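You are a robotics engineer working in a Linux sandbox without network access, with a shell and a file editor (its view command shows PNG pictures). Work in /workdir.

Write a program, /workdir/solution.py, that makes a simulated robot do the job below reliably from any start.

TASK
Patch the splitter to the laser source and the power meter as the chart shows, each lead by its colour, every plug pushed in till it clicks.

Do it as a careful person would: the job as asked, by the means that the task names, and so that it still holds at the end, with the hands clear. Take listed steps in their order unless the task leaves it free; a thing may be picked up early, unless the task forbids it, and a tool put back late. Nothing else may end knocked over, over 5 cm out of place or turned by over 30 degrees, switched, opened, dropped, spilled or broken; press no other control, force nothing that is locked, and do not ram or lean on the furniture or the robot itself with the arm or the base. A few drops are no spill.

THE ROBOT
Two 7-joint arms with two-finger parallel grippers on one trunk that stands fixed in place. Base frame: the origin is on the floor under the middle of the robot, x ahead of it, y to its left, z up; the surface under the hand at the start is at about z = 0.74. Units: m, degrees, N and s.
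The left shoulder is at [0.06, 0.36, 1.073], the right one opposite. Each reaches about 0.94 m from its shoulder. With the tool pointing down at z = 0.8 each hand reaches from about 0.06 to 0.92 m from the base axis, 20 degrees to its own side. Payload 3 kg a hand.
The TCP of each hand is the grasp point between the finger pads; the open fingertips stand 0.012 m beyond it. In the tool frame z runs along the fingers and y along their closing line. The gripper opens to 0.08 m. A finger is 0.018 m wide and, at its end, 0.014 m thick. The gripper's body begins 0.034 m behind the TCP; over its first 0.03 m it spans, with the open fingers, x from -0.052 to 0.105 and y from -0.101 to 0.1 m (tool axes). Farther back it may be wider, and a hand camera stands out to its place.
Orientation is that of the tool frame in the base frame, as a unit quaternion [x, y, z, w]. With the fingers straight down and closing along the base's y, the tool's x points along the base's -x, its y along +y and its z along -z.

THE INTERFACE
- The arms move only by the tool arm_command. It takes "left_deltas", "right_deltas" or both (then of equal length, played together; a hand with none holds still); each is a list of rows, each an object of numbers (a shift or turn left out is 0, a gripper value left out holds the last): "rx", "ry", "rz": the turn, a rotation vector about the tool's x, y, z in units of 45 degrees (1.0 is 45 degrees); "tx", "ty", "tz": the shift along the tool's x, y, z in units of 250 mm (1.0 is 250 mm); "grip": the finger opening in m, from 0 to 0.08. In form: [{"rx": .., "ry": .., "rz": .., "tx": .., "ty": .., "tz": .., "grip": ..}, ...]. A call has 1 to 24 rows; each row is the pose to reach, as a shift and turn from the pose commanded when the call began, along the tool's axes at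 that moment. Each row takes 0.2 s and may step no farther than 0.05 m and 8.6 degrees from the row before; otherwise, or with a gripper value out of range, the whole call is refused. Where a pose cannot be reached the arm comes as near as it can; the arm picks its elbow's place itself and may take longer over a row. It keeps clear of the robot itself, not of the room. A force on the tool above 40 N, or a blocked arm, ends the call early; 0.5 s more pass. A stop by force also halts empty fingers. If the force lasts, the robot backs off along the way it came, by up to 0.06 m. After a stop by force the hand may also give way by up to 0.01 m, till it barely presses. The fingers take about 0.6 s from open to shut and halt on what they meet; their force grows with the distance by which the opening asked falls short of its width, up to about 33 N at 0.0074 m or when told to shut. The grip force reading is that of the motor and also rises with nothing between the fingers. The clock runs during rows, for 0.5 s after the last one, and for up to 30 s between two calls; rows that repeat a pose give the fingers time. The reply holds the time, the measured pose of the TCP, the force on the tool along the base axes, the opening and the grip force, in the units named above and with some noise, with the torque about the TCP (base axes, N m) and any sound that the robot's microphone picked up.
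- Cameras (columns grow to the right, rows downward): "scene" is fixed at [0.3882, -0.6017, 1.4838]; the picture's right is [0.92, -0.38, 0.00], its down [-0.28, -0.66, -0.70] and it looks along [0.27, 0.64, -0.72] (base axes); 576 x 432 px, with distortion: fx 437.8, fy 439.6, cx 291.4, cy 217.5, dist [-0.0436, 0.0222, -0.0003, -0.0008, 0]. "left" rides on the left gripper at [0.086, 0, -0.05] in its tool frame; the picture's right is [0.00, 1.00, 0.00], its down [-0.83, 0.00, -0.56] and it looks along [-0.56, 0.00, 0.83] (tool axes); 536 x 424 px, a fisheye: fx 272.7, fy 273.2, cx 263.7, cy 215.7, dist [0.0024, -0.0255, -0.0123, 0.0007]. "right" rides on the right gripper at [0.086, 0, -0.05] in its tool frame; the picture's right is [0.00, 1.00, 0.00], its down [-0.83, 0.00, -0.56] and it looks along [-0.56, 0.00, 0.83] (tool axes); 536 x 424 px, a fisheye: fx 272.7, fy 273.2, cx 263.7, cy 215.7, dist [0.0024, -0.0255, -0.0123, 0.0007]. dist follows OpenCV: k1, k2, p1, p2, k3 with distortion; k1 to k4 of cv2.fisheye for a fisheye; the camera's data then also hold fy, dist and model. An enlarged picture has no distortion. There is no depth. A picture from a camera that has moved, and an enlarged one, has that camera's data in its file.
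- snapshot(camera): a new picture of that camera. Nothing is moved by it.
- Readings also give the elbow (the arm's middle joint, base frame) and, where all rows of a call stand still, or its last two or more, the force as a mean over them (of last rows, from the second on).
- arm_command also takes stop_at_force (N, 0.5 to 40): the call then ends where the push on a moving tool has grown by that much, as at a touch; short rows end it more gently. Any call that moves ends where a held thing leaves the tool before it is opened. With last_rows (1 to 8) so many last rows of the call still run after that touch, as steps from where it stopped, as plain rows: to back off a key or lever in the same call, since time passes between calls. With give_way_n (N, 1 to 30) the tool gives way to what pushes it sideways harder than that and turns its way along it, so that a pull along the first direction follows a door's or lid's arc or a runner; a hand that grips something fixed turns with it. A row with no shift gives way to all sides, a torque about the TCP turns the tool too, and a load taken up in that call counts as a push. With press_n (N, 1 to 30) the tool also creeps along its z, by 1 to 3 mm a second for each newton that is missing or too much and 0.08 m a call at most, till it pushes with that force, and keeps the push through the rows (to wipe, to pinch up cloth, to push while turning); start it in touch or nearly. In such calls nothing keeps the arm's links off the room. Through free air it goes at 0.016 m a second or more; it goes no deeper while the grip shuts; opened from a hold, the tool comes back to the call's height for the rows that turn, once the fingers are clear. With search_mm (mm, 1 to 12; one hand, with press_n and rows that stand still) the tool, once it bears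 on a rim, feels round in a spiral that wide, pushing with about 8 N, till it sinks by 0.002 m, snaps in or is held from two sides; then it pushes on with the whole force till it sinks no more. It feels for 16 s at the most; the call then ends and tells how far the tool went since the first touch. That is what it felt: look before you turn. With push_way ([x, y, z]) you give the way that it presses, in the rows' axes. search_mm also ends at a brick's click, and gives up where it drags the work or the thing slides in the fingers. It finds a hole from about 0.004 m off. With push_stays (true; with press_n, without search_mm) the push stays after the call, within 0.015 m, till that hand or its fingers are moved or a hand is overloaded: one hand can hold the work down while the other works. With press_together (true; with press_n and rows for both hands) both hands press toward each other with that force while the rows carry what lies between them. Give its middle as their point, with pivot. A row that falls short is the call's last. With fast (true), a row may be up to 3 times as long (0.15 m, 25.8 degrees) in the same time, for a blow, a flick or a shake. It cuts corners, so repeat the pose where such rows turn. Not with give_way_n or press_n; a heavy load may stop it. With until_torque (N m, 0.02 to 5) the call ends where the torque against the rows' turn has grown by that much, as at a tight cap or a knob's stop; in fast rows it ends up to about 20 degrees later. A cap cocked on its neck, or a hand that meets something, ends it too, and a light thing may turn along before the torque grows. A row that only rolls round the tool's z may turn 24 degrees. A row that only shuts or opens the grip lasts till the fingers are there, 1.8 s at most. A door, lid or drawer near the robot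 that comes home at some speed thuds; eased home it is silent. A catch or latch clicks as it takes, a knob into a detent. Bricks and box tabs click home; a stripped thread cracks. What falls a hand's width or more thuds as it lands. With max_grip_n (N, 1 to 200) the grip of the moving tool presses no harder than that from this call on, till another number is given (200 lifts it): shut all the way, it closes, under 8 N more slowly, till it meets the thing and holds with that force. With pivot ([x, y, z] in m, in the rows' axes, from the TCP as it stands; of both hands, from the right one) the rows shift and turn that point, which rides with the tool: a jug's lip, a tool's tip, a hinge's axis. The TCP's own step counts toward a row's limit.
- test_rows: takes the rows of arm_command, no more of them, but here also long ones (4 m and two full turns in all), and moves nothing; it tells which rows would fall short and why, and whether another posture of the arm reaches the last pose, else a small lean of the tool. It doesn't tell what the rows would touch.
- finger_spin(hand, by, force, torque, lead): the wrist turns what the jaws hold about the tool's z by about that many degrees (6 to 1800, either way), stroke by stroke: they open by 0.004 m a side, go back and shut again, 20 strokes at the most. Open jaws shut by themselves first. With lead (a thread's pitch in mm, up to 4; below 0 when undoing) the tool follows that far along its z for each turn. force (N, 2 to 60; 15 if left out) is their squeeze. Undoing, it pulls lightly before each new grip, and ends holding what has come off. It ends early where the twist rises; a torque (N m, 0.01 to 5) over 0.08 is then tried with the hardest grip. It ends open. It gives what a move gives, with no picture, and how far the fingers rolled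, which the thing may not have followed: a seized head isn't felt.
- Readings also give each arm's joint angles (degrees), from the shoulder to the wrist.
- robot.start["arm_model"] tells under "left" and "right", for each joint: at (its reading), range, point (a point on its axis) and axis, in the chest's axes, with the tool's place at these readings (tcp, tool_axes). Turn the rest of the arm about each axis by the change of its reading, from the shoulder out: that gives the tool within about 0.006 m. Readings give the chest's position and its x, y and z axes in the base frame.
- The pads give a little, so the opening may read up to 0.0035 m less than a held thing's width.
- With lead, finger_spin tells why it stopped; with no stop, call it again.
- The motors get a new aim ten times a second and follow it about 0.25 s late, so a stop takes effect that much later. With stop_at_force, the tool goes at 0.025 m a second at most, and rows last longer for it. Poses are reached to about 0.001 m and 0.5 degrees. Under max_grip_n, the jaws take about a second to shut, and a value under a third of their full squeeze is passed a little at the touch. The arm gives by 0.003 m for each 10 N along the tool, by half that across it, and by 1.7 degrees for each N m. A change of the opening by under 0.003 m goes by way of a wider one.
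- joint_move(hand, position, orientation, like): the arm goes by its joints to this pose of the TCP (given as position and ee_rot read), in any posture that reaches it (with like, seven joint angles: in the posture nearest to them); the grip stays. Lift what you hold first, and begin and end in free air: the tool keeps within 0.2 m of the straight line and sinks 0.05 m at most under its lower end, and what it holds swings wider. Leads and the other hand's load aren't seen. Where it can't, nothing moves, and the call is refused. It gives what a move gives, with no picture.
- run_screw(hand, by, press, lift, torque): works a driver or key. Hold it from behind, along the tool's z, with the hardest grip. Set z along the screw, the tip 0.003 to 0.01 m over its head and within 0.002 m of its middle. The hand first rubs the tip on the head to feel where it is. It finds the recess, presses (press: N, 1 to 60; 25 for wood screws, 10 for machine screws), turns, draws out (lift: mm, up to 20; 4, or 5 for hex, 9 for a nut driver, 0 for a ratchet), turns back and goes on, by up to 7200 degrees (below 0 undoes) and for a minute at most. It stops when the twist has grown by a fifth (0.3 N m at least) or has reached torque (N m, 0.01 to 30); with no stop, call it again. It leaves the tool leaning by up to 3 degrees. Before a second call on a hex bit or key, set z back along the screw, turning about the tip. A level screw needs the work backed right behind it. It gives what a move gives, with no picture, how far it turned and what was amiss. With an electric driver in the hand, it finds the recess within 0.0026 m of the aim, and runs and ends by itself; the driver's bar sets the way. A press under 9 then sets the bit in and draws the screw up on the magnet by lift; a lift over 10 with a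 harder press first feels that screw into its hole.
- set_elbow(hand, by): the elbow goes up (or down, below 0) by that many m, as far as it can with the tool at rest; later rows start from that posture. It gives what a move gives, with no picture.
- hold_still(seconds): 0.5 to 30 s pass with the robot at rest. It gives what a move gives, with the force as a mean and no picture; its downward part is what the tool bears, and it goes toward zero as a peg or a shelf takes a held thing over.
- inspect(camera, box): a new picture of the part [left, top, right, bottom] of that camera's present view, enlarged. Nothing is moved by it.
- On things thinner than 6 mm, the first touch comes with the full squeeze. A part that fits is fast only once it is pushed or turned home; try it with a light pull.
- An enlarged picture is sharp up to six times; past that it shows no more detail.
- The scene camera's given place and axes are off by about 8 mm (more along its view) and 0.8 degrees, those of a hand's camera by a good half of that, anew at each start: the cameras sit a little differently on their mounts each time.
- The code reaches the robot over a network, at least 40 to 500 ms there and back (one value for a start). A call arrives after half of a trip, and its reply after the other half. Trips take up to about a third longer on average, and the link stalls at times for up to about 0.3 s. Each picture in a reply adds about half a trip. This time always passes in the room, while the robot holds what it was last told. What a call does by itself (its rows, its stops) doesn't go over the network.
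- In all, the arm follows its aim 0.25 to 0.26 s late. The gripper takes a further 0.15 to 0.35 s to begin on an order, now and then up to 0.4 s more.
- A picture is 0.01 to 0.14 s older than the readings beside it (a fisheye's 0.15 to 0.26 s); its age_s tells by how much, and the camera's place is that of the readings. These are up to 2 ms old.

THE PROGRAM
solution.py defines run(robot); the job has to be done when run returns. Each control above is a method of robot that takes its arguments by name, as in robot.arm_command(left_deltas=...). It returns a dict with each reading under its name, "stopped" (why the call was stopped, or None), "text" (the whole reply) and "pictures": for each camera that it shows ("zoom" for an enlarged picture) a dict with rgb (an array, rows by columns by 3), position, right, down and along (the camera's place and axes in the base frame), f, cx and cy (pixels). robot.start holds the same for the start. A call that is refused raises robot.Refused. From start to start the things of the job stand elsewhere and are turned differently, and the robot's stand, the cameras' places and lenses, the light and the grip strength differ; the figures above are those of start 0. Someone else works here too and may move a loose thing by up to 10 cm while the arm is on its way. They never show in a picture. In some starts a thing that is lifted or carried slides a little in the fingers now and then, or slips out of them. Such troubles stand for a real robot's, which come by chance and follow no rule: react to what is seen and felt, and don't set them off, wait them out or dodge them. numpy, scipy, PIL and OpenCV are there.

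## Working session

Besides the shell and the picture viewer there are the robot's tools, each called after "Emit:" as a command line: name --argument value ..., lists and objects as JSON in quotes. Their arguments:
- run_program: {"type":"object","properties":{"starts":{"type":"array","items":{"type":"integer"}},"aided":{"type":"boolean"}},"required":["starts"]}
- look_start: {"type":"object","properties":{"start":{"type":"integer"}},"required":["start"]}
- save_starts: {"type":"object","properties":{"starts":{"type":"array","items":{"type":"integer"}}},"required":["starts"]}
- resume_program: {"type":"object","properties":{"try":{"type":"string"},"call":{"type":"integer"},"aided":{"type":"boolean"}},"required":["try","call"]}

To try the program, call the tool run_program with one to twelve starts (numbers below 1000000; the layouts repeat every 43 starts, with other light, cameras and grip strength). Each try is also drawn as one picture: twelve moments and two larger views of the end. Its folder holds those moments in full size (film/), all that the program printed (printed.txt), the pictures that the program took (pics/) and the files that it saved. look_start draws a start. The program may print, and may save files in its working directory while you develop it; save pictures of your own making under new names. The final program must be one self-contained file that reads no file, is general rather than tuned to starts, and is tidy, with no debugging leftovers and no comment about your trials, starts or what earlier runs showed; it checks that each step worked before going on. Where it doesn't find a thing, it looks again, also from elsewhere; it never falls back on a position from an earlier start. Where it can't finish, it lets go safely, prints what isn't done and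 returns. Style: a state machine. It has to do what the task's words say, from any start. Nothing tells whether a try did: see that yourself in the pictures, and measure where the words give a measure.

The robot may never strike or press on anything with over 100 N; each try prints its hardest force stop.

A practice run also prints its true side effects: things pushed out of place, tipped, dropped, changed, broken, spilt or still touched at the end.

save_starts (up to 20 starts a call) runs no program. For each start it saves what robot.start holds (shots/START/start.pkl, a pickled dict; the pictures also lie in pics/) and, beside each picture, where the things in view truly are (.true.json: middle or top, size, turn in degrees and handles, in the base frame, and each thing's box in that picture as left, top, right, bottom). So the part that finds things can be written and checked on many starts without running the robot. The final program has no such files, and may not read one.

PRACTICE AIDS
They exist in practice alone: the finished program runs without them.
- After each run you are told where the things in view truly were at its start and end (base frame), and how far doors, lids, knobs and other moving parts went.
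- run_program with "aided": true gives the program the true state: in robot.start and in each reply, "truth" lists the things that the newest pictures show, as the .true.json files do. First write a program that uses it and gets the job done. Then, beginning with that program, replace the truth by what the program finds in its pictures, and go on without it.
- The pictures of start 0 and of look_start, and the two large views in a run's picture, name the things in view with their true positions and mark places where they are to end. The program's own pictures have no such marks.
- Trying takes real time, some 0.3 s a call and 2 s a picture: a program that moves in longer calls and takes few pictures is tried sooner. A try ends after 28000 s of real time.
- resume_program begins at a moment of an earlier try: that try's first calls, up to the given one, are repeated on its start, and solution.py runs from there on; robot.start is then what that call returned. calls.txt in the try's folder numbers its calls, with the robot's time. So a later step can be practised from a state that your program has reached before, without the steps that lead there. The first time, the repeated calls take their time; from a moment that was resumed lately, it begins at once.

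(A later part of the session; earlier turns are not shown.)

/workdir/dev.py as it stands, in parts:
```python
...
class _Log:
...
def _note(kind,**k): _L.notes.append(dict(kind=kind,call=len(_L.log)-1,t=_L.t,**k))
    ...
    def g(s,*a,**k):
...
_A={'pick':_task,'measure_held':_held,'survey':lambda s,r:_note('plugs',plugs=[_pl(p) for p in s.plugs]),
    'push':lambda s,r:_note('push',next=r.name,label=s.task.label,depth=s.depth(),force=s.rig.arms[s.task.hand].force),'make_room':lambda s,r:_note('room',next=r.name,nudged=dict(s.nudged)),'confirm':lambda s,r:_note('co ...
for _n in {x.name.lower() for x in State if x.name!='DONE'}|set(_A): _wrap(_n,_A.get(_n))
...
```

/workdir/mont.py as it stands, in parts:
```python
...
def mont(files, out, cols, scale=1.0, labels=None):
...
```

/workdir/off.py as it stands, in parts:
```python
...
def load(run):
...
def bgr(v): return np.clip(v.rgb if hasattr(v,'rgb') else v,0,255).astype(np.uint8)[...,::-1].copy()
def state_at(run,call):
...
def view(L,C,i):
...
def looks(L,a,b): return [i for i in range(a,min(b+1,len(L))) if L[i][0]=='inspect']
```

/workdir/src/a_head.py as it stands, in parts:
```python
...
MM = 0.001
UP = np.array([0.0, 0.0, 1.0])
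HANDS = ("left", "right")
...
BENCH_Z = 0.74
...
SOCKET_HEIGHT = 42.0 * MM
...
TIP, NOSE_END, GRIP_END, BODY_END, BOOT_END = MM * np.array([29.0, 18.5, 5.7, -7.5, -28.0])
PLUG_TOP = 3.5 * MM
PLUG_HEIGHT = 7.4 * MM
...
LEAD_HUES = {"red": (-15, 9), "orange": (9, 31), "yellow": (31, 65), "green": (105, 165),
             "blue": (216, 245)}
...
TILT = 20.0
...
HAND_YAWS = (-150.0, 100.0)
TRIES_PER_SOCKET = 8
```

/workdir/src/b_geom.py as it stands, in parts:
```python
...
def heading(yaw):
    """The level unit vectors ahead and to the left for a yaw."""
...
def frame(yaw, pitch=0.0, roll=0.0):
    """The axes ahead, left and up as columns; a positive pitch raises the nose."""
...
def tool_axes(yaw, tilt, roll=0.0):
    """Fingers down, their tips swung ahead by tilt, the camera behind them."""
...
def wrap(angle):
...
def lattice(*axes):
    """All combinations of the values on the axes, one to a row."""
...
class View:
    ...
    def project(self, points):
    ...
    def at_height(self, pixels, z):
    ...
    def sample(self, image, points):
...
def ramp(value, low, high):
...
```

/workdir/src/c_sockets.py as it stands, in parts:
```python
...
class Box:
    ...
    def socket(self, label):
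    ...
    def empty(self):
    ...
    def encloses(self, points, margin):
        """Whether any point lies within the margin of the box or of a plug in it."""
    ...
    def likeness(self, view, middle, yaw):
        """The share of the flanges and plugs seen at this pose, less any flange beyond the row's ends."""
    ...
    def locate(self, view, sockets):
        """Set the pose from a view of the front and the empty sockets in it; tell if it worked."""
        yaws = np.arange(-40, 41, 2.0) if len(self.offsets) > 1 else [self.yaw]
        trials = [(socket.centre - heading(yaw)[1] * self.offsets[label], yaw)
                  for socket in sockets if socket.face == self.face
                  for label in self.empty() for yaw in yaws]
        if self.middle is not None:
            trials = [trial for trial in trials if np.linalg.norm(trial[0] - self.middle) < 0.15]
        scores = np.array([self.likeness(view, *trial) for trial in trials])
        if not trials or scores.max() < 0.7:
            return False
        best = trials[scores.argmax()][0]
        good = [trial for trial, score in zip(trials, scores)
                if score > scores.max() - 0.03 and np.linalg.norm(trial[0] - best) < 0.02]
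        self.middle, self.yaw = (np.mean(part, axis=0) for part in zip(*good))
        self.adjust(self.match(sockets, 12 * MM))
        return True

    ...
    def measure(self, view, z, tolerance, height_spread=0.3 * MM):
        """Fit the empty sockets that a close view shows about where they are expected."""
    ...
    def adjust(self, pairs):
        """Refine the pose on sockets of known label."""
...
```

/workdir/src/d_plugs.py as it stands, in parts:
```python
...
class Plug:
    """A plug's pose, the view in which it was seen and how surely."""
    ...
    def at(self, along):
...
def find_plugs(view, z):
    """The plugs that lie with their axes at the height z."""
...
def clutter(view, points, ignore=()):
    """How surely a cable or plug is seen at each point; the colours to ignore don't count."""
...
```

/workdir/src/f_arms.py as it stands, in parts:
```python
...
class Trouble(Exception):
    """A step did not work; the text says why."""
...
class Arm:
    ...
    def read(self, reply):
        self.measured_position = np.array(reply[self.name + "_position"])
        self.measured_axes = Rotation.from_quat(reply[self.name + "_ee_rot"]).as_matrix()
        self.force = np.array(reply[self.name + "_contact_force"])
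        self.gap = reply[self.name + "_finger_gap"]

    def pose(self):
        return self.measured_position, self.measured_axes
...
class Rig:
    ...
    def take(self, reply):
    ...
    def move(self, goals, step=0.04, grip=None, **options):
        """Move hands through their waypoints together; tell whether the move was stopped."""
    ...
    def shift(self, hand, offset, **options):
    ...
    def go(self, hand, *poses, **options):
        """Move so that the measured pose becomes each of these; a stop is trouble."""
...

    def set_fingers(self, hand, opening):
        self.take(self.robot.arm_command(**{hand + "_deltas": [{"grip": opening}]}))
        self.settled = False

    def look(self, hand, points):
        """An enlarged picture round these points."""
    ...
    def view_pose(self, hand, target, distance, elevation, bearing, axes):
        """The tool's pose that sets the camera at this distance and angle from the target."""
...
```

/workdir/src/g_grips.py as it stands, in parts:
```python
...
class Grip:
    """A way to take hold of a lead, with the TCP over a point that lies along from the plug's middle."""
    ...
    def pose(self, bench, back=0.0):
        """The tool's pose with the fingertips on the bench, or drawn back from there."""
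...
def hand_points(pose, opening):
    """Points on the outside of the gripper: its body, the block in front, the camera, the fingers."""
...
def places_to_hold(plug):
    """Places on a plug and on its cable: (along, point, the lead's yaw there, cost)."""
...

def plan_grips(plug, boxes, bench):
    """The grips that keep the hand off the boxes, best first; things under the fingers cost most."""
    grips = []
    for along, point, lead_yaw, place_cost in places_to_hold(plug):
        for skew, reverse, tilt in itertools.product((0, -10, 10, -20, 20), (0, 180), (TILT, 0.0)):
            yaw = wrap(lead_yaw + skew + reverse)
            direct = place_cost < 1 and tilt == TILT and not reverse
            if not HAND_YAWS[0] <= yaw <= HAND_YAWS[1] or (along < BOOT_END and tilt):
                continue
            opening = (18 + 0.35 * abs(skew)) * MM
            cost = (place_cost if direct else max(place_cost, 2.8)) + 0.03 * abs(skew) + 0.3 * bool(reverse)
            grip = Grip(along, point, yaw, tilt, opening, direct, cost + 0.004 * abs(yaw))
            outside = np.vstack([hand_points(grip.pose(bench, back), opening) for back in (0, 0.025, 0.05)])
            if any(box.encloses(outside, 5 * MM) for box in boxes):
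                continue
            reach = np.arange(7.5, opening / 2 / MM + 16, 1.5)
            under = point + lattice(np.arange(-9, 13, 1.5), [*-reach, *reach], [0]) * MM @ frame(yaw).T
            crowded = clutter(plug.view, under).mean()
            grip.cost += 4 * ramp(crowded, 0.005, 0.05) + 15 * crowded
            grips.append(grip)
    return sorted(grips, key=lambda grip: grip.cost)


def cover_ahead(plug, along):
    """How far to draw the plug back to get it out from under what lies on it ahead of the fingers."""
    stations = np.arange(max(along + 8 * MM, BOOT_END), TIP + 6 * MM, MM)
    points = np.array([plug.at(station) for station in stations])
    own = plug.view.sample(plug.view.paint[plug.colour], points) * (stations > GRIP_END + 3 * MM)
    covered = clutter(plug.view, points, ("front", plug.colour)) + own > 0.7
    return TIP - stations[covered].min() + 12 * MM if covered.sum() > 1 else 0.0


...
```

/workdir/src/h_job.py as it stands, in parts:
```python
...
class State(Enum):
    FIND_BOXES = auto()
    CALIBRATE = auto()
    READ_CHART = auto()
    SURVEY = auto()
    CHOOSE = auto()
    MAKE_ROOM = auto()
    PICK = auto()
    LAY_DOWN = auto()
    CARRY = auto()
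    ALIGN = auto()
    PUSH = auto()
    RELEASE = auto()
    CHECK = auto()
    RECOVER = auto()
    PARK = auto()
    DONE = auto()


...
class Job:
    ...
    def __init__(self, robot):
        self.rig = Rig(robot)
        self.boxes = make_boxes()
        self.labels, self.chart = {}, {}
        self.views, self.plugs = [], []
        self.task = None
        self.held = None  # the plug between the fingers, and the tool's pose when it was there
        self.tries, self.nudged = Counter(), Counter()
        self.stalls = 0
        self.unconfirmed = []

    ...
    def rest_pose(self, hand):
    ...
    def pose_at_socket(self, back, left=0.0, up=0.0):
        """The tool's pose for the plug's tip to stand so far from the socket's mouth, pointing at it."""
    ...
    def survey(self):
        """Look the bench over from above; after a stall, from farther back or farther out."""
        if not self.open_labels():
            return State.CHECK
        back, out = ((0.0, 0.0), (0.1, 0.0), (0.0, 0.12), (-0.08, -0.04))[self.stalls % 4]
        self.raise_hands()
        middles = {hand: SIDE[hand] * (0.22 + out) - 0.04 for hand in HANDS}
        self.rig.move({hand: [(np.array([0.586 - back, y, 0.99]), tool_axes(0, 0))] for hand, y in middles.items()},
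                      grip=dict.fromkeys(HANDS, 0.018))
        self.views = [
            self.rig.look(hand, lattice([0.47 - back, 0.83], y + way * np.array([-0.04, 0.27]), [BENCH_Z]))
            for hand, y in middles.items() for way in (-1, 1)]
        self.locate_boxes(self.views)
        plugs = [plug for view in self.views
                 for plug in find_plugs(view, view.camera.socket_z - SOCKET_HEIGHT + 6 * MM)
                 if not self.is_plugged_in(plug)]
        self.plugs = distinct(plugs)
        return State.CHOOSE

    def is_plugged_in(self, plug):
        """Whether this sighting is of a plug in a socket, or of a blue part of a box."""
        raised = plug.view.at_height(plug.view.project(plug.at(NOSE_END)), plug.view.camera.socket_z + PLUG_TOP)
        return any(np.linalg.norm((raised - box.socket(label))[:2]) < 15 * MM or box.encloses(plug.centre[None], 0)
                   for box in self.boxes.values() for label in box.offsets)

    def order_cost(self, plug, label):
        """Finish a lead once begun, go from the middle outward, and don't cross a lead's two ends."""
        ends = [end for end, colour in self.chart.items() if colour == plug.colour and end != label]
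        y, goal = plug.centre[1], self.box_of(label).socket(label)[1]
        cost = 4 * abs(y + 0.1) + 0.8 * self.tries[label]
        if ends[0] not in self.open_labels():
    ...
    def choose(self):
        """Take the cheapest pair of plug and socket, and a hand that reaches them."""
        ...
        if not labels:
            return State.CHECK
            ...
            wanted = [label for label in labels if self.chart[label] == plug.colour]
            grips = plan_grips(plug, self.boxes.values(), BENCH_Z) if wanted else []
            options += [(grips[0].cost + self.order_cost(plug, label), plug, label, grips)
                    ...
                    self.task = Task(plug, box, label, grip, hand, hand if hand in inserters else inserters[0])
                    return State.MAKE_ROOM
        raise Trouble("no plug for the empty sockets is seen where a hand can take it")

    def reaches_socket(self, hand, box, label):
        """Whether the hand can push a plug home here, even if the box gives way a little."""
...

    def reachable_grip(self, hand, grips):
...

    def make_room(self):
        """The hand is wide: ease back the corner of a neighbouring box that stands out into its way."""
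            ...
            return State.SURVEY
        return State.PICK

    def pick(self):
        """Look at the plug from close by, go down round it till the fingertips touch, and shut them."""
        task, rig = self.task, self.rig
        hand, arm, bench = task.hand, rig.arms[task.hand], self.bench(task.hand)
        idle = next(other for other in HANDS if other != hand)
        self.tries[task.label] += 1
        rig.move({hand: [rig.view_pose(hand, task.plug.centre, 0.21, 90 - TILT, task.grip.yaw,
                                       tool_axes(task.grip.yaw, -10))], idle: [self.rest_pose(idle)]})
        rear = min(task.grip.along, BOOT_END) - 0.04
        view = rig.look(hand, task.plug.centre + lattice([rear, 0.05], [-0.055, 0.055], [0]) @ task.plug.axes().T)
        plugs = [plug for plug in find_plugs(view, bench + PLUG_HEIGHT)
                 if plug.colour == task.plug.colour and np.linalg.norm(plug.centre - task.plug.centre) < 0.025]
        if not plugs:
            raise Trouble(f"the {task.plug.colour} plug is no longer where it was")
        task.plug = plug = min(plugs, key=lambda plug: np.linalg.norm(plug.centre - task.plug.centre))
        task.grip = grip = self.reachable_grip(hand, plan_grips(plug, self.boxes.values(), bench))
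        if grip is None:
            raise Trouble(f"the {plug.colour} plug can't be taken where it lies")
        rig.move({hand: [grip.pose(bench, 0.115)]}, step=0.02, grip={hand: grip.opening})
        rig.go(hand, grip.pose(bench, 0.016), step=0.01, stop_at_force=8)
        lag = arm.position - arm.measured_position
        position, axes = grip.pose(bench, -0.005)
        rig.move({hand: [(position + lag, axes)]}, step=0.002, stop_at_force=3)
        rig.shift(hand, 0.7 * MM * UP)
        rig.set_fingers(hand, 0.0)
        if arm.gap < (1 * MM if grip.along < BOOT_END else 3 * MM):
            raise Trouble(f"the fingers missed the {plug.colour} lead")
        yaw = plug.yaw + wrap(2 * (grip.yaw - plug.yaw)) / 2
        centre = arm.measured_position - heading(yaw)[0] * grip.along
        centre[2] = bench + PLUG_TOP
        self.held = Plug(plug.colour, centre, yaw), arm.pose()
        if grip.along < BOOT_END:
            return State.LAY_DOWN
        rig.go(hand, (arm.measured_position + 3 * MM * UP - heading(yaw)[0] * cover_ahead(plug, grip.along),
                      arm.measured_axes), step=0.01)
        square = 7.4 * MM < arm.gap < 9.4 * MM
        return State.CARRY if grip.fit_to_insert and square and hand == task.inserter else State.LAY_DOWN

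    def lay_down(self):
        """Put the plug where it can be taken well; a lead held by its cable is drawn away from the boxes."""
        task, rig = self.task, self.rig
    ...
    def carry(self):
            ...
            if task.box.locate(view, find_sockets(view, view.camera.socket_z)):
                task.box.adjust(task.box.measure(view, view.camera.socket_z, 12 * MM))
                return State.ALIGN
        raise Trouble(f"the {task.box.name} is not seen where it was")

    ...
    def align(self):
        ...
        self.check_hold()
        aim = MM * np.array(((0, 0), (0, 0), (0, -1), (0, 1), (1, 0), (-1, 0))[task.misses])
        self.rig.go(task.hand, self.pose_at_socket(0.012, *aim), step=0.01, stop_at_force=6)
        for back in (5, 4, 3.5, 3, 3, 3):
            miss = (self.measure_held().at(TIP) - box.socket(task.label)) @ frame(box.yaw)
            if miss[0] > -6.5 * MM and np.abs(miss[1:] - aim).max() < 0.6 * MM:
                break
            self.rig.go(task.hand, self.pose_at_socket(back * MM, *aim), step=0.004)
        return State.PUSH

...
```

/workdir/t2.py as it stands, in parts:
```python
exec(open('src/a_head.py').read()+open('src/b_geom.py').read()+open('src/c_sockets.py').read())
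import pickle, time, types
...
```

```bash
cd /workdir && python - <<'E'
from off import *
for run,c in (('014_start1',721),('014_start4',101),('014_start1',656),('014_start4',194)):
    L,N,C,B=state_at(run,c)
    print(run,c,[ (t['name'][0],t['centre']) for t in L[c][2]['truth'] if 'plug' in t['name'] and t['centre'][2]<0.76])
    for i in looks(L,c-3,c):
        v=view(L,C,i)
        for p in find_plugs(v,v.camera.socket_z-SOCKET_HEIGHT+6*MM):
            up=lambda s:v.at_height(v.project(p.at(s)),v.camera.socket_z+PLUG_TOP)
            d,l,b=min(((np.linalg.norm((up(NOSE_END)-b.socket(l))[:2]),l,b) for b in B.values() for l in b.offsets),key=lambda x:x[0])
            T=min(np.linalg.norm(np.array(t['centre'][:2])-p.centre[:2]) for t in v.truth if t['name']==p.colour+' plug' and (t['centre'][2]<0.76 or 1) )
            if d<0.05: print('  ',i,p.colour,p.centre.round(3),round(p.yaw),f'{p.score:.2f} near {l} {b.plugged.get(l)} d {d*1000:.0f}',((up(0)-b.socket(l))@frame(b.yaw)*1000).round(),'enc',b.encloses(p.centre[None],0))
L,N=load('014_start4'); last=0
for i,(n,k,r) in enumerate(L):
    j=r.get('right_joint angles')
    if j and abs(j[0]-last)>25: print(i,r['right_position'],j); last=j[0]
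E
python q1.py 014_start4 349 353;python q1.py 014_start4 367 371; python q1.py 014_start4 385 389; python q1.py 014_start1 152 156
```

```text
014_start1 721 [('b', [0.677, -0.012, 0.745]), ('o', [0.658, 0.058, 0.744]), ('o', [0.666, 0.003, 0.744])]
   718 yellow [0.814 0.07  0.747] -2 0.75 near IN yellow d 8 [-24.  -2.   3.] enc True
   718 green [ 0.809 -0.089  0.747] -3 0.73 near 3 green d 11 [-27.  -1.   3.] enc True
   718 yellow [0.798 0.194 0.747] 11 0.72 near OUT yellow d 4 [-20.  -1.   3.] enc True
   718 red [ 0.811 -0.136  0.747] -5 0.67 near 4 red d 9 [-25.  -1.   3.] enc False
   718 blue [ 0.836 -0.127  0.747] -106 0.52 near 4 red d 11 [-3.  7.  3.] enc False
   718 blue [ 0.834 -0.08   0.747] -107 0.50 near 3 green d 13 [-5.  7.  3.] enc True
   719 yellow [0.797 0.194 0.747] 11 0.74 near OUT yellow d 5 [-21.  -1.   3.] enc True
   720 green [ 0.815 -0.299  0.747] -1 0.78 near C green d 0 [-16.  -1.   3.] enc True
   720 blue [ 0.817 -0.207  0.747] -1 0.74 near A blue d 3 [-19.  -1.   3.] enc True
   720 red [ 0.813 -0.344  0.747] -4 0.70 near D red d 2 [-14.   1.   3.] enc True
   720 green [ 0.814 -0.305  0.747] -17 0.52 near C green d 9 [-16.  -6.   3.] enc True
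   720 blue [ 0.806 -0.211  0.747] -16 0.51 near A blue d 16 [-29.  -5.   3.] enc True
   720 green [ 0.813 -0.292  0.747] 18 0.49 near C green d 11 [-18.   5.   3.] enc True
   720 blue [ 0.788 -0.204  0.747] 5 0.46 near A blue d 29 [-45.  -0.   3.] enc False
   720 red [ 0.806 -0.336  0.747] 17 0.45 near D red d 14 [-21.   7.   3.] enc True
   721 blue [ 0.816 -0.207  0.747] -1 0.74 near A blue d 4 [-20.  -1.   3.] enc True
   721 green [ 0.815 -0.299  0.747] -1 0.72 near C green d 1 [-15.  -1.   3.] enc True
   721 green [ 0.812 -0.024  0.747] 5 0.70 near 3 green d 9 [-25.  -2.   3.] enc True
   721 red [ 0.812 -0.07   0.747] 3 0.63 near 4 red d 9 [-24.  -2.   3.] enc True
   721 yellow [0.819 0.14  0.747] -1 0.62 near IN yellow d 3 [-19.   0.   3.] enc False
   721 green [ 0.813 -0.305  0.747] -18 0.53 near C green d 10 [-17.  -6.   3.] enc True
   721 green [ 0.813 -0.292  0.747] 18 0.49 near C green d 12 [-18.   5.   3.] enc True
   721 blue [ 0.813 -0.207  0.747] -43 0.45 near A blue d 15 [-23.  -1.   3.] enc True
014_start4 101 [('y', [0.715, 0.258, 0.744]), ('y', [0.738, 0.216, 0.744]), ('b', [0.702, -0.2, 0.744]), ('b', [0.692, -0.248, 0.744]), ('o', [0.722, 0.05, 0.744]), ('o', [0.697, 0.0, 0.744]), ('g', [0.722, -0.358, 0.744]), ('g', [0.686, -0.396, 0.744]), ('r', [0.7, -0.076, 0.744])]
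   100 red [ 0.807 -0.334  0.748] 3 0.68 near D red d 7 [-23.  -1.   4.] enc True
   100 red [ 0.816 -0.338  0.748] -12 0.54 near D red d 10 [-15.  -6.   4.] enc True
   100 red [ 0.807 -0.328  0.748] 24 0.47 near D red d 12 [-22.   4.   4.] enc True
   101 red [ 0.817 -0.333  0.748] -2 0.77 near D red d 3 [-15.  -1.   4.] enc True
   101 red [ 0.81  -0.326  0.748] 22 0.46 near D red d 11 [-20.   5.   4.] enc True
014_start1 656 [('b', [0.677, -0.012, 0.745]), ('o', [0.658, 0.058, 0.744]), ('o', [0.666, 0.003, 0.744]), ('g', [0.699, -0.379, 0.744])]
   653 green [ 0.817 -0.09   0.747] -5 0.73 near 3 green d 4 [-20.  -0.   3.] enc True
   653 yellow [0.813 0.07  0.747] -2 0.73 near IN yellow d 9 [-25.  -2.   3.] enc True
   653 yellow [0.797 0.194 0.747] 11 0.72 near OUT yellow d 5 [-21.  -1.   3.] enc True
   653 red [ 0.811 -0.135  0.747] -5 0.67 near 4 red d 9 [-25.  -0.   3.] enc False
   653 blue [ 0.836 -0.127  0.747] -105 0.51 near 4 red d 11 [-3.  8.  3.] enc False
   654 yellow [0.793 0.193 0.747] 11 0.74 near OUT yellow d 8 [-24.  -1.   3.] enc True
   655 blue [ 0.809 -0.207  0.747] -1 0.72 near A blue d 8 [-24.  -1.   4.] enc True
   655 red [ 0.813 -0.344  0.747] -5 0.69 near D red d 1 [-17.   1.   4.] enc True
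   655 blue [ 0.789 -0.204  0.747] 6 0.47 near A blue d 26 [-42.   2.   4.] enc False
   655 red [ 0.807 -0.337  0.747] 15 0.46 near D red d 14 [-23.   7.   4.] enc True
   655 blue [ 0.787 -0.209  0.747] -10 0.46 near A blue d 28 [-44.  -3.   4.] enc False
   656 blue [ 0.817 -0.207  0.747] 0 0.76 near A blue d 2 [-18.  -0.   4.] enc True
   656 green [ 0.817 -0.024  0.747] 4 0.71 near 3 green d 4 [-20.  -2.   3.] enc True
   656 red [ 0.812 -0.071  0.747] 3 0.64 near 4 red d 8 [-24.  -2.   3.] enc True
   656 yellow [0.819 0.139 0.747] -1 0.61 near IN yellow d 3 [-19.   0.   3.] enc False
   656 yellow [0.805 0.13  0.747] -8 0.51 near IN yellow d 19 [-32.  -8.   3.] enc False
   656 blue [ 0.806 -0.212  0.747] -18 0.50 near A blue d 15 [-27.  -5.   4.] enc True
   656 blue [ 0.787 -0.204  0.747] 6 0.46 near A blue d 28 [-44.   2.   4.] enc False
   656 blue [ 0.828 -0.263  0.747] 106 0.45 near B None d 13 [-7. -9.  4.] enc True
014_start4 194 [('y', [0.715, 0.258, 0.744]), ('y', [0.738, 0.216, 0.744]), ('b', [0.702, -0.2, 0.744]), ('b', [0.692, -0.248, 0.744]), ('o', [0.722, 0.05, 0.744]), ('o', [0.697, 0.0, 0.744]), ('g', [0.722, -0.358, 0.744]), ('g', [0.686, -0.396, 0.744])]
   191 red [ 0.811 -0.135  0.747] -3 0.58 near 4 red d 9 [-25.   1.   4.] enc False
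   193 red [ 0.817 -0.331  0.748] 2 0.68 near D red d 0 [-16.   0.   3.] enc True
   193 red [ 0.809 -0.324  0.748] 23 0.55 near D red d 14 [-23.   6.   3.] enc True
   193 red [ 0.817 -0.336  0.748] -13 0.51 near D red d 9 [-17.  -4.   3.] enc True
   194 red [ 0.817 -0.331  0.748] 1 0.74 near D red d 0 [-16.   0.   3.] enc True
   194 red [ 0.813 -0.072  0.748] 4 0.69 near 4 red d 7 [-22.  -3.   4.] enc True
   194 red [ 0.81  -0.324  0.748] 23 0.49 near D red d 14 [-22.   7.   3.] enc True
21 [0.6606, -0.3021, 0.8899] [44.0, 25.4, -40.7, 127.6, -57.5, 9.3, 59.6]
25 [0.691, -0.3007, 0.8651] [-0.5, 26.7, 4.6, 122.4, -15.9, 11.7, 18.3]
29 [0.5822, -0.1244, 0.9793] [104.1, 40.4, -79.2, 146.9, -10.3, -22.6, 56.5]
43 [0.7126, -0.1346, 0.8844] [48.4, 51.6, -41.9, 79.6, 34.4, 72.6, -8.3]
78 [0.5887, -0.2618, 0.9891] [79.3, 11.2, -70.1, 126.3, 13.6, 50.6, 0.9]
87 [0.7332, -0.1729, 0.8793] [51.9, 40.8, -34.7, 108.7, 49.6, 14.2, -22.2]
96 [0.5843, -0.2592, 0.989] [81.1, 10.5, -71.4, 126.9, 12.9, 50.5, 1.7]
105 [0.7345, -0.1733, 0.8812] [52.0, 40.8, -35.1, 108.5, 50.0, 14.7, -21.9]
114 [0.5857, -0.2594, 0.989] [78.9, 9.8, -69.2, 126.9, 11.9, 50.1, 2.5]
123 [0.74, -0.1681, 0.881] [51.9, 41.7, -35.0, 107.2, 48.5, 15.0, -19.7]
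132 [0.5843, -0.2638, 0.9915] [78.8, 8.3, -69.3, 127.3, 9.9, 50.0, 3.4]
141 [0.705, -0.0745, 0.886] [49.8, 51.1, -35.6, 76.5, 24.0, 69.8, -38.4]
189 [0.5872, -0.2603, 0.9891] [81.0, 11.5, -71.7, 126.6, 14.3, 50.4, 0.6]
200 [0.694, -0.0082, 0.8849] [52.8, 57.0, -40.5, 68.4, 39.7, 76.6, 17.4]
204 [0.6603, 0.0234, 0.8629] [80.4, 57.9, -54.4, 94.8, 38.6, 41.3, 42.8]
213 [0.6943, -0.2455, 0.8456] [46.9, 37.4, -33.4, 116.4, 50.2, 16.9, -27.8]
339 [0.5871, -0.2597, 0.9887] [77.6, 9.8, -67.9, 126.7, 12.1, 50.1, 2.0]
530 [0.7227, -0.3651, 0.8835] [35.6, 49.4, -48.2, 88.8, 40.6, 70.6, -0.1]
543 [0.6969, -0.0571, 0.845] [65.9, 49.7, -42.1, 101.9, 45.1, 26.5, -0.9]
555 [0.4846, -0.2583, 0.9903] [134.4, 23.6, -121.2, 144.5, 26.2, 51.3, -6.5]
618 [0.548, -0.4222, 0.9895] [82.3, -44.5, -83.0, 131.8, -49.3, 65.5, 27.6]
643 [0.5853, -0.2627, 0.9877] [109.6, -38.8, -91.9, 124.2, -44.8, 63.0, 41.4]
652 [0.5638, 0.0442, 0.8888] [163.9, -66.1, -107.0, 93.7, -56.5, 76.5, 68.5]
671 [0.6483, -0.1971, 0.842] [127.8, -66.6, -107.4, 119.4, -97.4, 55.8, 70.4]
677 [0.4862, -0.2605, 0.9904] [96.5, -61.7, -75.0, 140.1, -60.7, 77.4, 56.9]
686 [0.6619, -0.2057, 0.8831] [133.3, -64.2, -106.5, 102.9, -56.2, 69.2, 92.1]
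349 arm_comm l n10 [741.6 157.3 800.2] F[-0.4, 0.0, -0.5] g3.4 {'stop_at_force': 6}  
350 arm_comm l n16 [761.5 157.8 799.3] F[0.8, -0.7, -0.7] g3.8 {'stop_at_force': 3} stopped in row 12 (left hand): the force on the tool changed by as much as was asked; the commanded pose now lies on the row's line, as far along as the tool got 
351 arm_comm l n9 [767.7 153.2 799.6] F[-0.3, -0.3, -0.3] g3.6 {'stop_at_force': 20} stopped in row 7 (left hand): the force on the tool changed by as much as was asked; the commanded pose now lies on the row's line, as far along as the tool got 
352 arm_comm l n3 [737.7 154.1 799.3] F[0.1, 0.0, -0.8] g3.6   
367 arm_comm l n9 [747.  151.9 802.1] F[-0.2, -0.7, 0.8] g3.0 {'stop_at_force': 6}  
368 arm_comm l n16 [769.6 151.1 801.9] F[-0.9, 0.6, 0.3] g3.0 {'stop_at_force': 3} stopped in row 13 (left hand): the force on the tool changed by as much as was asked; the commanded pose now lies on the row's line, as far along as the tool got 
369 arm_comm l n7 [770.  150.8 802. ] F[-0.1, 0.3, -0.4] g3.0 {'stop_at_force': 20} stopped in row 4 (left hand): the force on the tool changed by as much as was asked; the commanded pose now lies on the row's line, as far along as the tool got 
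370 arm_comm l n3 [740.1 151.8 804.6] F[-0.2, 0.6, -0.3] g3.0   
385 arm_comm l n10 [750.7 152.7 798.3] F[0.0, 0.5, -0.1] g2.2 {'stop_at_force': 6}  
386 arm_comm l n16 [770.1 153.3 798.4] F[-0.4, -0.7, 1.4] g2.2 {'stop_at_force': 3} stopped in row 13 (left hand): the force on the tool changed by as much as was asked; the commanded pose now lies on the row's line, as far along as the tool got 
387 arm_comm l n6 [772.3 151.6 796.9] F[-0.3, 0.0, -0.3] g2.2 {'stop_at_force': 20} stopped in row 5 (left hand): the force on the tool changed by as much as was asked; the commanded pose now lies on the row's line, as far along as the tool got 
388 arm_comm l n3 [742.2 150.8 797.8] F[0.2, -0.3, -0.5] g2.2   
152 arm_comm l n9 [750.5 148.8 801.1] F[-0.7, -0.1, 0.3] g2.2 {'stop_at_force': 6}  
153 arm_comm l n16 [771.8 152.6 801.4] F[0.0, 1.2, 0.7] g2.8 {'stop_at_force': 3} stopped in row 12 (left hand): the force on the tool changed by as much as was asked; the commanded pose now lies on the row's line, as far along as the tool got 
154 arm_comm l n8 [773.8 152.  800.2] F[0.1, 0.0, -0.2] g2.4 {'stop_at_force': 20} stopped in row 5 (left hand): the force on the tool changed by as much as was asked; the commanded pose now lies on the row's line, as far along as the tool got 
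155 arm_comm l n3 [743.1 146.7 801.1] F[0.5, 0.0, 0.3] g2.4   
```

```bash
cd /workdir && cp -r src tmp/src_v14 && python - <<'E'
import re
def sub(f,a,b):
    s=open(f).read(); assert s.count(a)==1,(f,a,s.count(a)); open(f,'w').write(s.replace(a,b))
# --- boxes: keep a pose that still fits
sub('src/c_sockets.py','''                  for label in self.empty() for yaw in yaws]
        if self.middle is not None:
            trials = [trial for trial in trials if np.linalg.norm(trial[0] - self.middle) < 0.15]
        scores = np.array([self.likeness(view, *trial) for trial in trials])
        if not trials or scores.max() < 0.7:
            return False
''','''                  for label in self.offsets for yaw in yaws]
        if self.middle is not None:
            trials = [trial for trial in trials if np.linalg.norm(trial[0] - self.middle) < 0.15]
        scores = np.array([self.likeness(view, *trial) for trial in trials])
        if self.middle is not None and self.likeness(view, self.middle, self.yaw) > np.max(scores - 0.1, initial=0.7):
            return True
        if not trials or scores.max() < 0.7:
            return False
''')
sub('src/c_sockets.py','''"""Set the pose from a view of the front and the empty sockets in it; tell if it worked."""''','''"""Find the front in a view, unless it is still where it was; tell if it is seen."""''')
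# --- arms: posture
sub('src/f_arms.py','''        self.gap = reply[self.name + "_finger_gap"]
''','''        self.gap = reply[self.name + "_finger_gap"]
        self.joints = reply[self.name + "_joint angles"]
''')
sub('src/f_arms.py','''    def set_fingers(self''','''    def untwist(self, hand):
        """A shoulder that has wound itself up would end at its joints' stops: bring the elbow back on top."""
        arm = self.arms[hand]
        if abs(arm.joints[2]) > 55:
            orientation = Rotation.from_matrix(arm.axes).as_quat()
            self.take(self.robot.joint_move(hand=hand, position=arm.position.tolist(),
                                            orientation=orientation.tolist(), like=EASY_POSTURE))
            self.settled = False

    def set_fingers(self''')
sub('src/a_head.py','''TRIES_PER_SOCKET = 8''','''EASY_POSTURE = [0.0, 10.0, 0.0, 120.0, 0.0, 50.0, 0.0]
TRIES_PER_SOCKET = 8''')
f='src/h_job.py'
sub(f,'''                      grip=dict.fromkeys(HANDS, 0.018))
''','''                      grip=dict.fromkeys(HANDS, 0.018))
        for hand in HANDS:
            self.rig.untwist(hand)
''')
s=open(f).read()
a=s.index('    def make_room(self):'); b=s.index('    def lay_down(self):')
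s=s[:a]+'''    def pick(self):
        """Look at the plug from close by, go down round it till the fingertips touch, and shut them."""
        task, rig = self.task, self.rig
        hand, arm, bench = task.hand, rig.arms[task.hand], self.bench(task.hand)
        self.tries[task.label] += 1
        task.plug = plug = self.sight_plug()
        task.grip = grip = self.reachable_grip(hand, self.grips_for(plug, bench))
        if grip is None:
            raise Trouble(f"the {plug.colour} plug can't be taken where it lies")
        self.tried_grips.append(grip)
        self.grasp()
        if grip.along < BOOT_END:
            return State.LAY_DOWN
        rig.go(hand, (arm.measured_position + 3 * MM * UP - heading(self.held[0].yaw)[0] * cover_ahead(plug, grip.along),
                      arm.measured_axes), step=0.01)
        square = 7.4 * MM < arm.gap < 9.4 * MM
        return State.CARRY if grip.fit_to_insert and square and hand == task.inserter else State.LAY_DOWN

    def sight_plug(self):
        task, rig = self.task, self.rig
        idle = next(hand for hand in HANDS if hand != task.hand)
        eye = rig.view_pose(task.hand, task.plug.centre, 0.21, 90 - TILT, task.grip.yaw, tool_axes(task.grip.yaw, -10))
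        rig.move({task.hand: [eye], idle: [self.rest_pose(idle)]})
        span = lattice([min(task.grip.along, BOOT_END) - 0.04, 0.05], [-0.055, 0.055], [0])
        view = rig.look(task.hand, task.plug.centre + span @ task.plug.axes().T)
        plugs = [plug for plug in find_plugs(view, self.bench(task.hand) + PLUG_HEIGHT)
                 if plug.colour == task.plug.colour and not self.is_plugged_in(plug)
                 and np.linalg.norm(plug.centre - task.plug.centre) < 0.025]
        if not plugs:
            raise Trouble(f"the {task.plug.colour} plug is no longer where it was")
        return max(plugs, key=lambda plug: plug.score)

    def grasp(self):
        task, rig = self.task, self.rig
        hand, plug, grip, arm, bench = task.hand, task.plug, task.grip, rig.arms[task.hand], self.bench(task.hand)
        rig.move({hand: [grip.pose(bench, 0.115)]}, step=0.02, grip={hand: grip.opening})
        rig.go(hand, grip.pose(bench, 0.016), step=0.01, stop_at_force=8)
        position, axes = grip.pose(bench, -0.005)
        rig.move({hand: [(position + arm.position - arm.measured_position, axes)]}, step=0.002, stop_at_force=3)
        if arm.measured_position[2] > grip.pose(bench)[0][2] + 1.5 * MM:
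            raise Trouble(f"something beside the {plug.colour} plug keeps the fingers off the bench")
        rig.shift(hand, 0.7 * MM * UP)
        rig.set_fingers(hand, 0.0)
        if arm.gap < (1 * MM if grip.along < BODY_END else 3 * MM):
            raise Trouble(f"the fingers missed the {plug.colour} lead")
        yaw = plug.yaw + wrap(2 * (grip.yaw - plug.yaw)) / 2
        centre = arm.measured_position - heading(yaw)[0] * ((arm.measured_position - plug.centre) @ plug.axes()[:, 0])
        centre[2] = bench + PLUG_TOP
        self.held = Plug(plug.colour, centre, yaw), arm.pose()

'''+s[b:]
open(f,'w').write(s)
sub(f,'    MAKE_ROOM = auto()\n','')
sub(f,'return State.MAKE_ROOM','return State.PICK')
sub(f,'self.tries, self.nudged = Counter(), Counter()','self.tries, self.tried_grips = Counter(), []')
sub(f,'grips = plan_grips(plug, self.boxes.values(), BENCH_Z) if wanted else []','grips = self.grips_for(plug, BENCH_Z) if wanted else []')
sub(f,'''    def reaches_socket(self''','''    def grips_for(self, plug, bench):
        return plan_grips(plug, self.boxes.values(), bench, self.tried_grips)

    def reaches_socket(self''')
sub(f,'''        raised = plug.view.at_height(plug.view.project(plug.at(NOSE_END)), plug.view.camera.socket_z + PLUG_TOP)
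        return any(np.linalg.norm((raised - box.socket(label))[:2]) < 15 * MM or box.encloses(plug.centre[None], 0)
                   for box in self.boxes.values() for label in box.offsets)
''','''        raised = plug.view.at_height(plug.view.project(plug.at(NOSE_END)), plug.view.camera.socket_z + PLUG_TOP)
        for box in self.boxes.values():
            for label in box.offsets:
                ahead, left, _ = (raised - box.socket(label)) @ frame(box.yaw)
                length = 0.045 if box.plugged.get(label) == plug.colour else 0.015
                if abs(left) < 0.015 and -length < ahead < 0.015:
                    return True
        return any(box.encloses(plug.centre[None], 0) for box in self.boxes.values())
''')
sub(f,'''                task.box.adjust(task.box.measure(view, view.camera.socket_z, 12 * MM))
                return State.ALIGN''','''                return State.ALIGN''')
sub(f,'''            if miss[0] > -6.5 * MM and np.abs(miss[1:] - aim).max() < 0.6 * MM:
                break
            self.rig.go(task.hand, self.pose_at_socket(back * MM, *aim), step=0.004)
        return State.PUSH''','''            if miss[0] > -6.5 * MM and np.abs(miss[1:] - aim).max() < (0.6 if back > 3 else 0.9) * MM:
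                return State.PUSH
            self.rig.go(task.hand, self.pose_at_socket(back * MM, *aim), step=0.004)
        raise Trouble(f"the plug can't be lined up with socket {task.label}")''')
sub(f,'for back in (5, 4, 3.5, 3, 3, 3):','for back in (5, 4, 3.5, 3, 3, 3, 3, 3):')
sub(f,'aim = MM * np.array(((0, 0), (0, 0), (0, -1), (0, 1), (1, 0), (-1, 0))[task.misses])','aim = MM * np.array(((0, 0.4), (0, 1.2), (0, -0.8), (1, 0.4), (-1, 0.4), (0, 2))[task.misses])')
# --- grips
f='src/g_grips.py'
s=open(f).read()
a=s.index('def plan_grips('); b=s.index('def cover_ahead(')
s=s[:a]+'''def crowding(plug, grip):
    """What it costs that other things lie under the fingers, between them or close about them."""
    half = grip.opening / 2 / MM
    spots = lattice(np.arange(-11, 13), np.arange(-half - 18, half + 18.1), [0])
    points = grip.point + spots * MM @ frame(grip.yaw).T
    own = clutter(plug.view, points, set(LEAD_HUES) - {plug.colour})
    seen = np.clip(clutter(plug.view, points) - own * (np.abs(spots[:, 1]) < half - 1.5), 0, 1)
    touched = (np.abs(spots[:, 0] + 1) < 8) & (np.abs(spots[:, 1]) < half + 15)
    return 6 * ramp(seen[touched].sum(), 2, 10) + 1.5 * ramp(seen.sum(), 2, 30) + 10 * seen.mean()


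def plan_grips(plug, boxes, bench, tried):
    """The grips that keep the hand off the boxes, best first; one that was tried before costs more."""
    grips = []
    for along, point, lead_yaw, place_cost in places_to_hold(plug):
        for skew, reverse, tilt in itertools.product((0, -10, 10, -20, 20), (0, 180), (TILT, 0.0)):
            yaw = wrap(lead_yaw + skew + reverse)
            direct = place_cost < 1 and tilt == TILT and not reverse
            if not HAND_YAWS[0] <= yaw <= HAND_YAWS[1] or (along < BOOT_END and tilt):
                continue
            opening = (18 + 0.35 * abs(skew)) * MM
            cost = (place_cost if direct else max(place_cost, 2.8)) + 0.03 * abs(skew) + 0.3 * bool(reverse)
            grip = Grip(along, point, yaw, tilt, opening, direct, cost + 0.004 * abs(yaw))
            outside = np.vstack([hand_points(grip.pose(bench, back), opening) for back in (0, 0.025, 0.05)])
            if not any(box.encloses(outside, 5 * MM) for box in boxes):
                grip.cost += crowding(plug, grip)
                grip.cost += 2 * sum(np.linalg.norm((point - old.point)[:2]) < 8 * MM for old in tried)
                grips.append(grip)
    return sorted(grips, key=lambda grip: grip.cost)


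'''+s[b:]
open(f,'w').write(s)
sub('dev.py',''','make_room':lambda s,r:_note('room',next=r.name,nudged=dict(s.nudged))''','')
E
cat > q6.py <<'E'
from off import *
for run in sys.argv[1:]:
    L,N=load(run); cs=[n['call'] for n in N if n['kind']=='state' and n['name']=='pick']
    for c in cs:
        L_,N_,C,B=None,None,*state_at(run,c)[2:]
        i=looks(L,c+1,c+6)[0]; v=view(L,C,i); P=find_plugs(v,v.camera.socket_z-SOCKET_HEIGHT+PLUG_HEIGHT)
        if not P: continue
        p=min(P,key=lambda p:np.linalg.norm(v.project(p.centre)-v.size/2)); G=plan_grips(p,B.values(),0.7415,[])
        print(run[4:],i,p.colour,round(p.yaw),[f'{g.along*1000:.0f}/{g.yaw:.0f}/{g.cost:.1f}' for g in G[:3]])
E
python q6.py 014_start4 014_start1
```

```text
start4 45 red 8 ['-7/8/0.3', '-3/8/0.4', '-3/18/0.5']
start4 143 red 52 ['-7/52/0.5', '-3/42/0.5', '-3/52/0.6']
start4 202 orange -25 ['-7/-25/0.4', '-3/-25/0.6', '-3/-15/0.7']
start4 247 orange 56 ['-3/36/1.2', '-7/36/1.3', '-15/46/4.0']
start4 304 blue 7 ['-3/7/0.0', '1/7/0.2', '-3/-3/0.3']
start4 404 yellow 8 ['-3/8/0.1', '-7/8/0.3', '-3/-2/0.4']
start4 485 yellow 25 ['-3/25/0.1', '1/25/0.3', '-3/15/0.4']
start4 532 green -33 ['-7/-23/0.7', '1/-13/0.9', '-7/-13/1.0']
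start4 566 green 27 ['-3/27/0.1', '1/27/0.3', '-3/17/0.4']
start4 600 blue -31 ['-7/-11/9.1', '-15/-31/11.9', '-15/-21/12.1']
start4 620 green 28 ['-3/28/0.1', '1/28/0.3', '-3/18/0.4']
start4 654 green 0 ['-3/-0/0.0', '-7/-0/0.3', '1/-0/0.3']
start4 688 green -38 ['-3/-38/0.2', '-7/-38/0.5', '1/-38/0.5']
start4 736 green -27 ['-108/-10/6.4', '-118/-18/6.5', '-108/-0/6.7']
start1 45 blue 11 ['-3/11/0.0', '1/11/0.2', '-3/1/0.3']
start1 108 red 9 ['-7/9/0.3', '-7/-1/0.6', '-3/9/0.7']
start1 189 yellow 3 ['-3/3/0.1', '-7/3/0.3', '-3/-7/0.4']
start1 282 red 38 ['-7/38/0.5', '-3/38/0.6', '-3/28/0.7']
start1 333 blue 17 ['-58/14/6.2', '-68/13/6.3', '-78/11/6.3']
start1 363 blue 6 ['-3/6/0.0', '1/6/0.2', '-3/-4/0.3']
start1 546 yellow 44 ['-3/44/0.2', '1/44/0.4', '-3/34/0.4']
start1 615 green 8 ['-3/8/0.0', '1/8/0.3', '-3/-2/0.3']
start1 662 green -70 ['-15/-50/4.3', '-22/-60/4.5', '-22/-50/4.8']
start1 682 green -68 ['-7/-48/1.1', '-15/-58/4.0', '-15/-48/4.3']
start1 730 blue -1 ['-78/-2/6.3', '-88/1/6.3', '-98/2/6.4']
start1 750 orange 10 ['-3/10/8.2', '-3/-0/8.5', '1/10/8.5']
```

```bash
cd /workdir && python - <<'E'
from off import *
ims=[]
for run,i in (('014_start4',45),('014_start4',202),('014_start1',750),('014_start4',600)):
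    L,N,C,B=state_at(run,i); v=view(L,C,i); P=find_plugs(v,v.camera.socket_z-SOCKET_HEIGHT+PLUG_HEIGHT)
    p=min(P,key=lambda p:np.linalg.norm(v.project(p.centre)-v.size/2))
    pts=p.centre+lattice(np.arange(45,-100,-0.4),np.arange(35,-35,-0.4),[0])*MM@p.axes().T; n=len(np.arange(35,-35,-0.4))
    im=v.sample(v.rgb,pts).reshape(-1,n,3); o=clutter(v,pts,('front',p.colour)).reshape(-1,n)
    ims+=[bgr(im),bgr(np.dstack([o*255]*3))]
mont(ims,'tmp/a.png',8,1)
E
```

```text
(no output)
```

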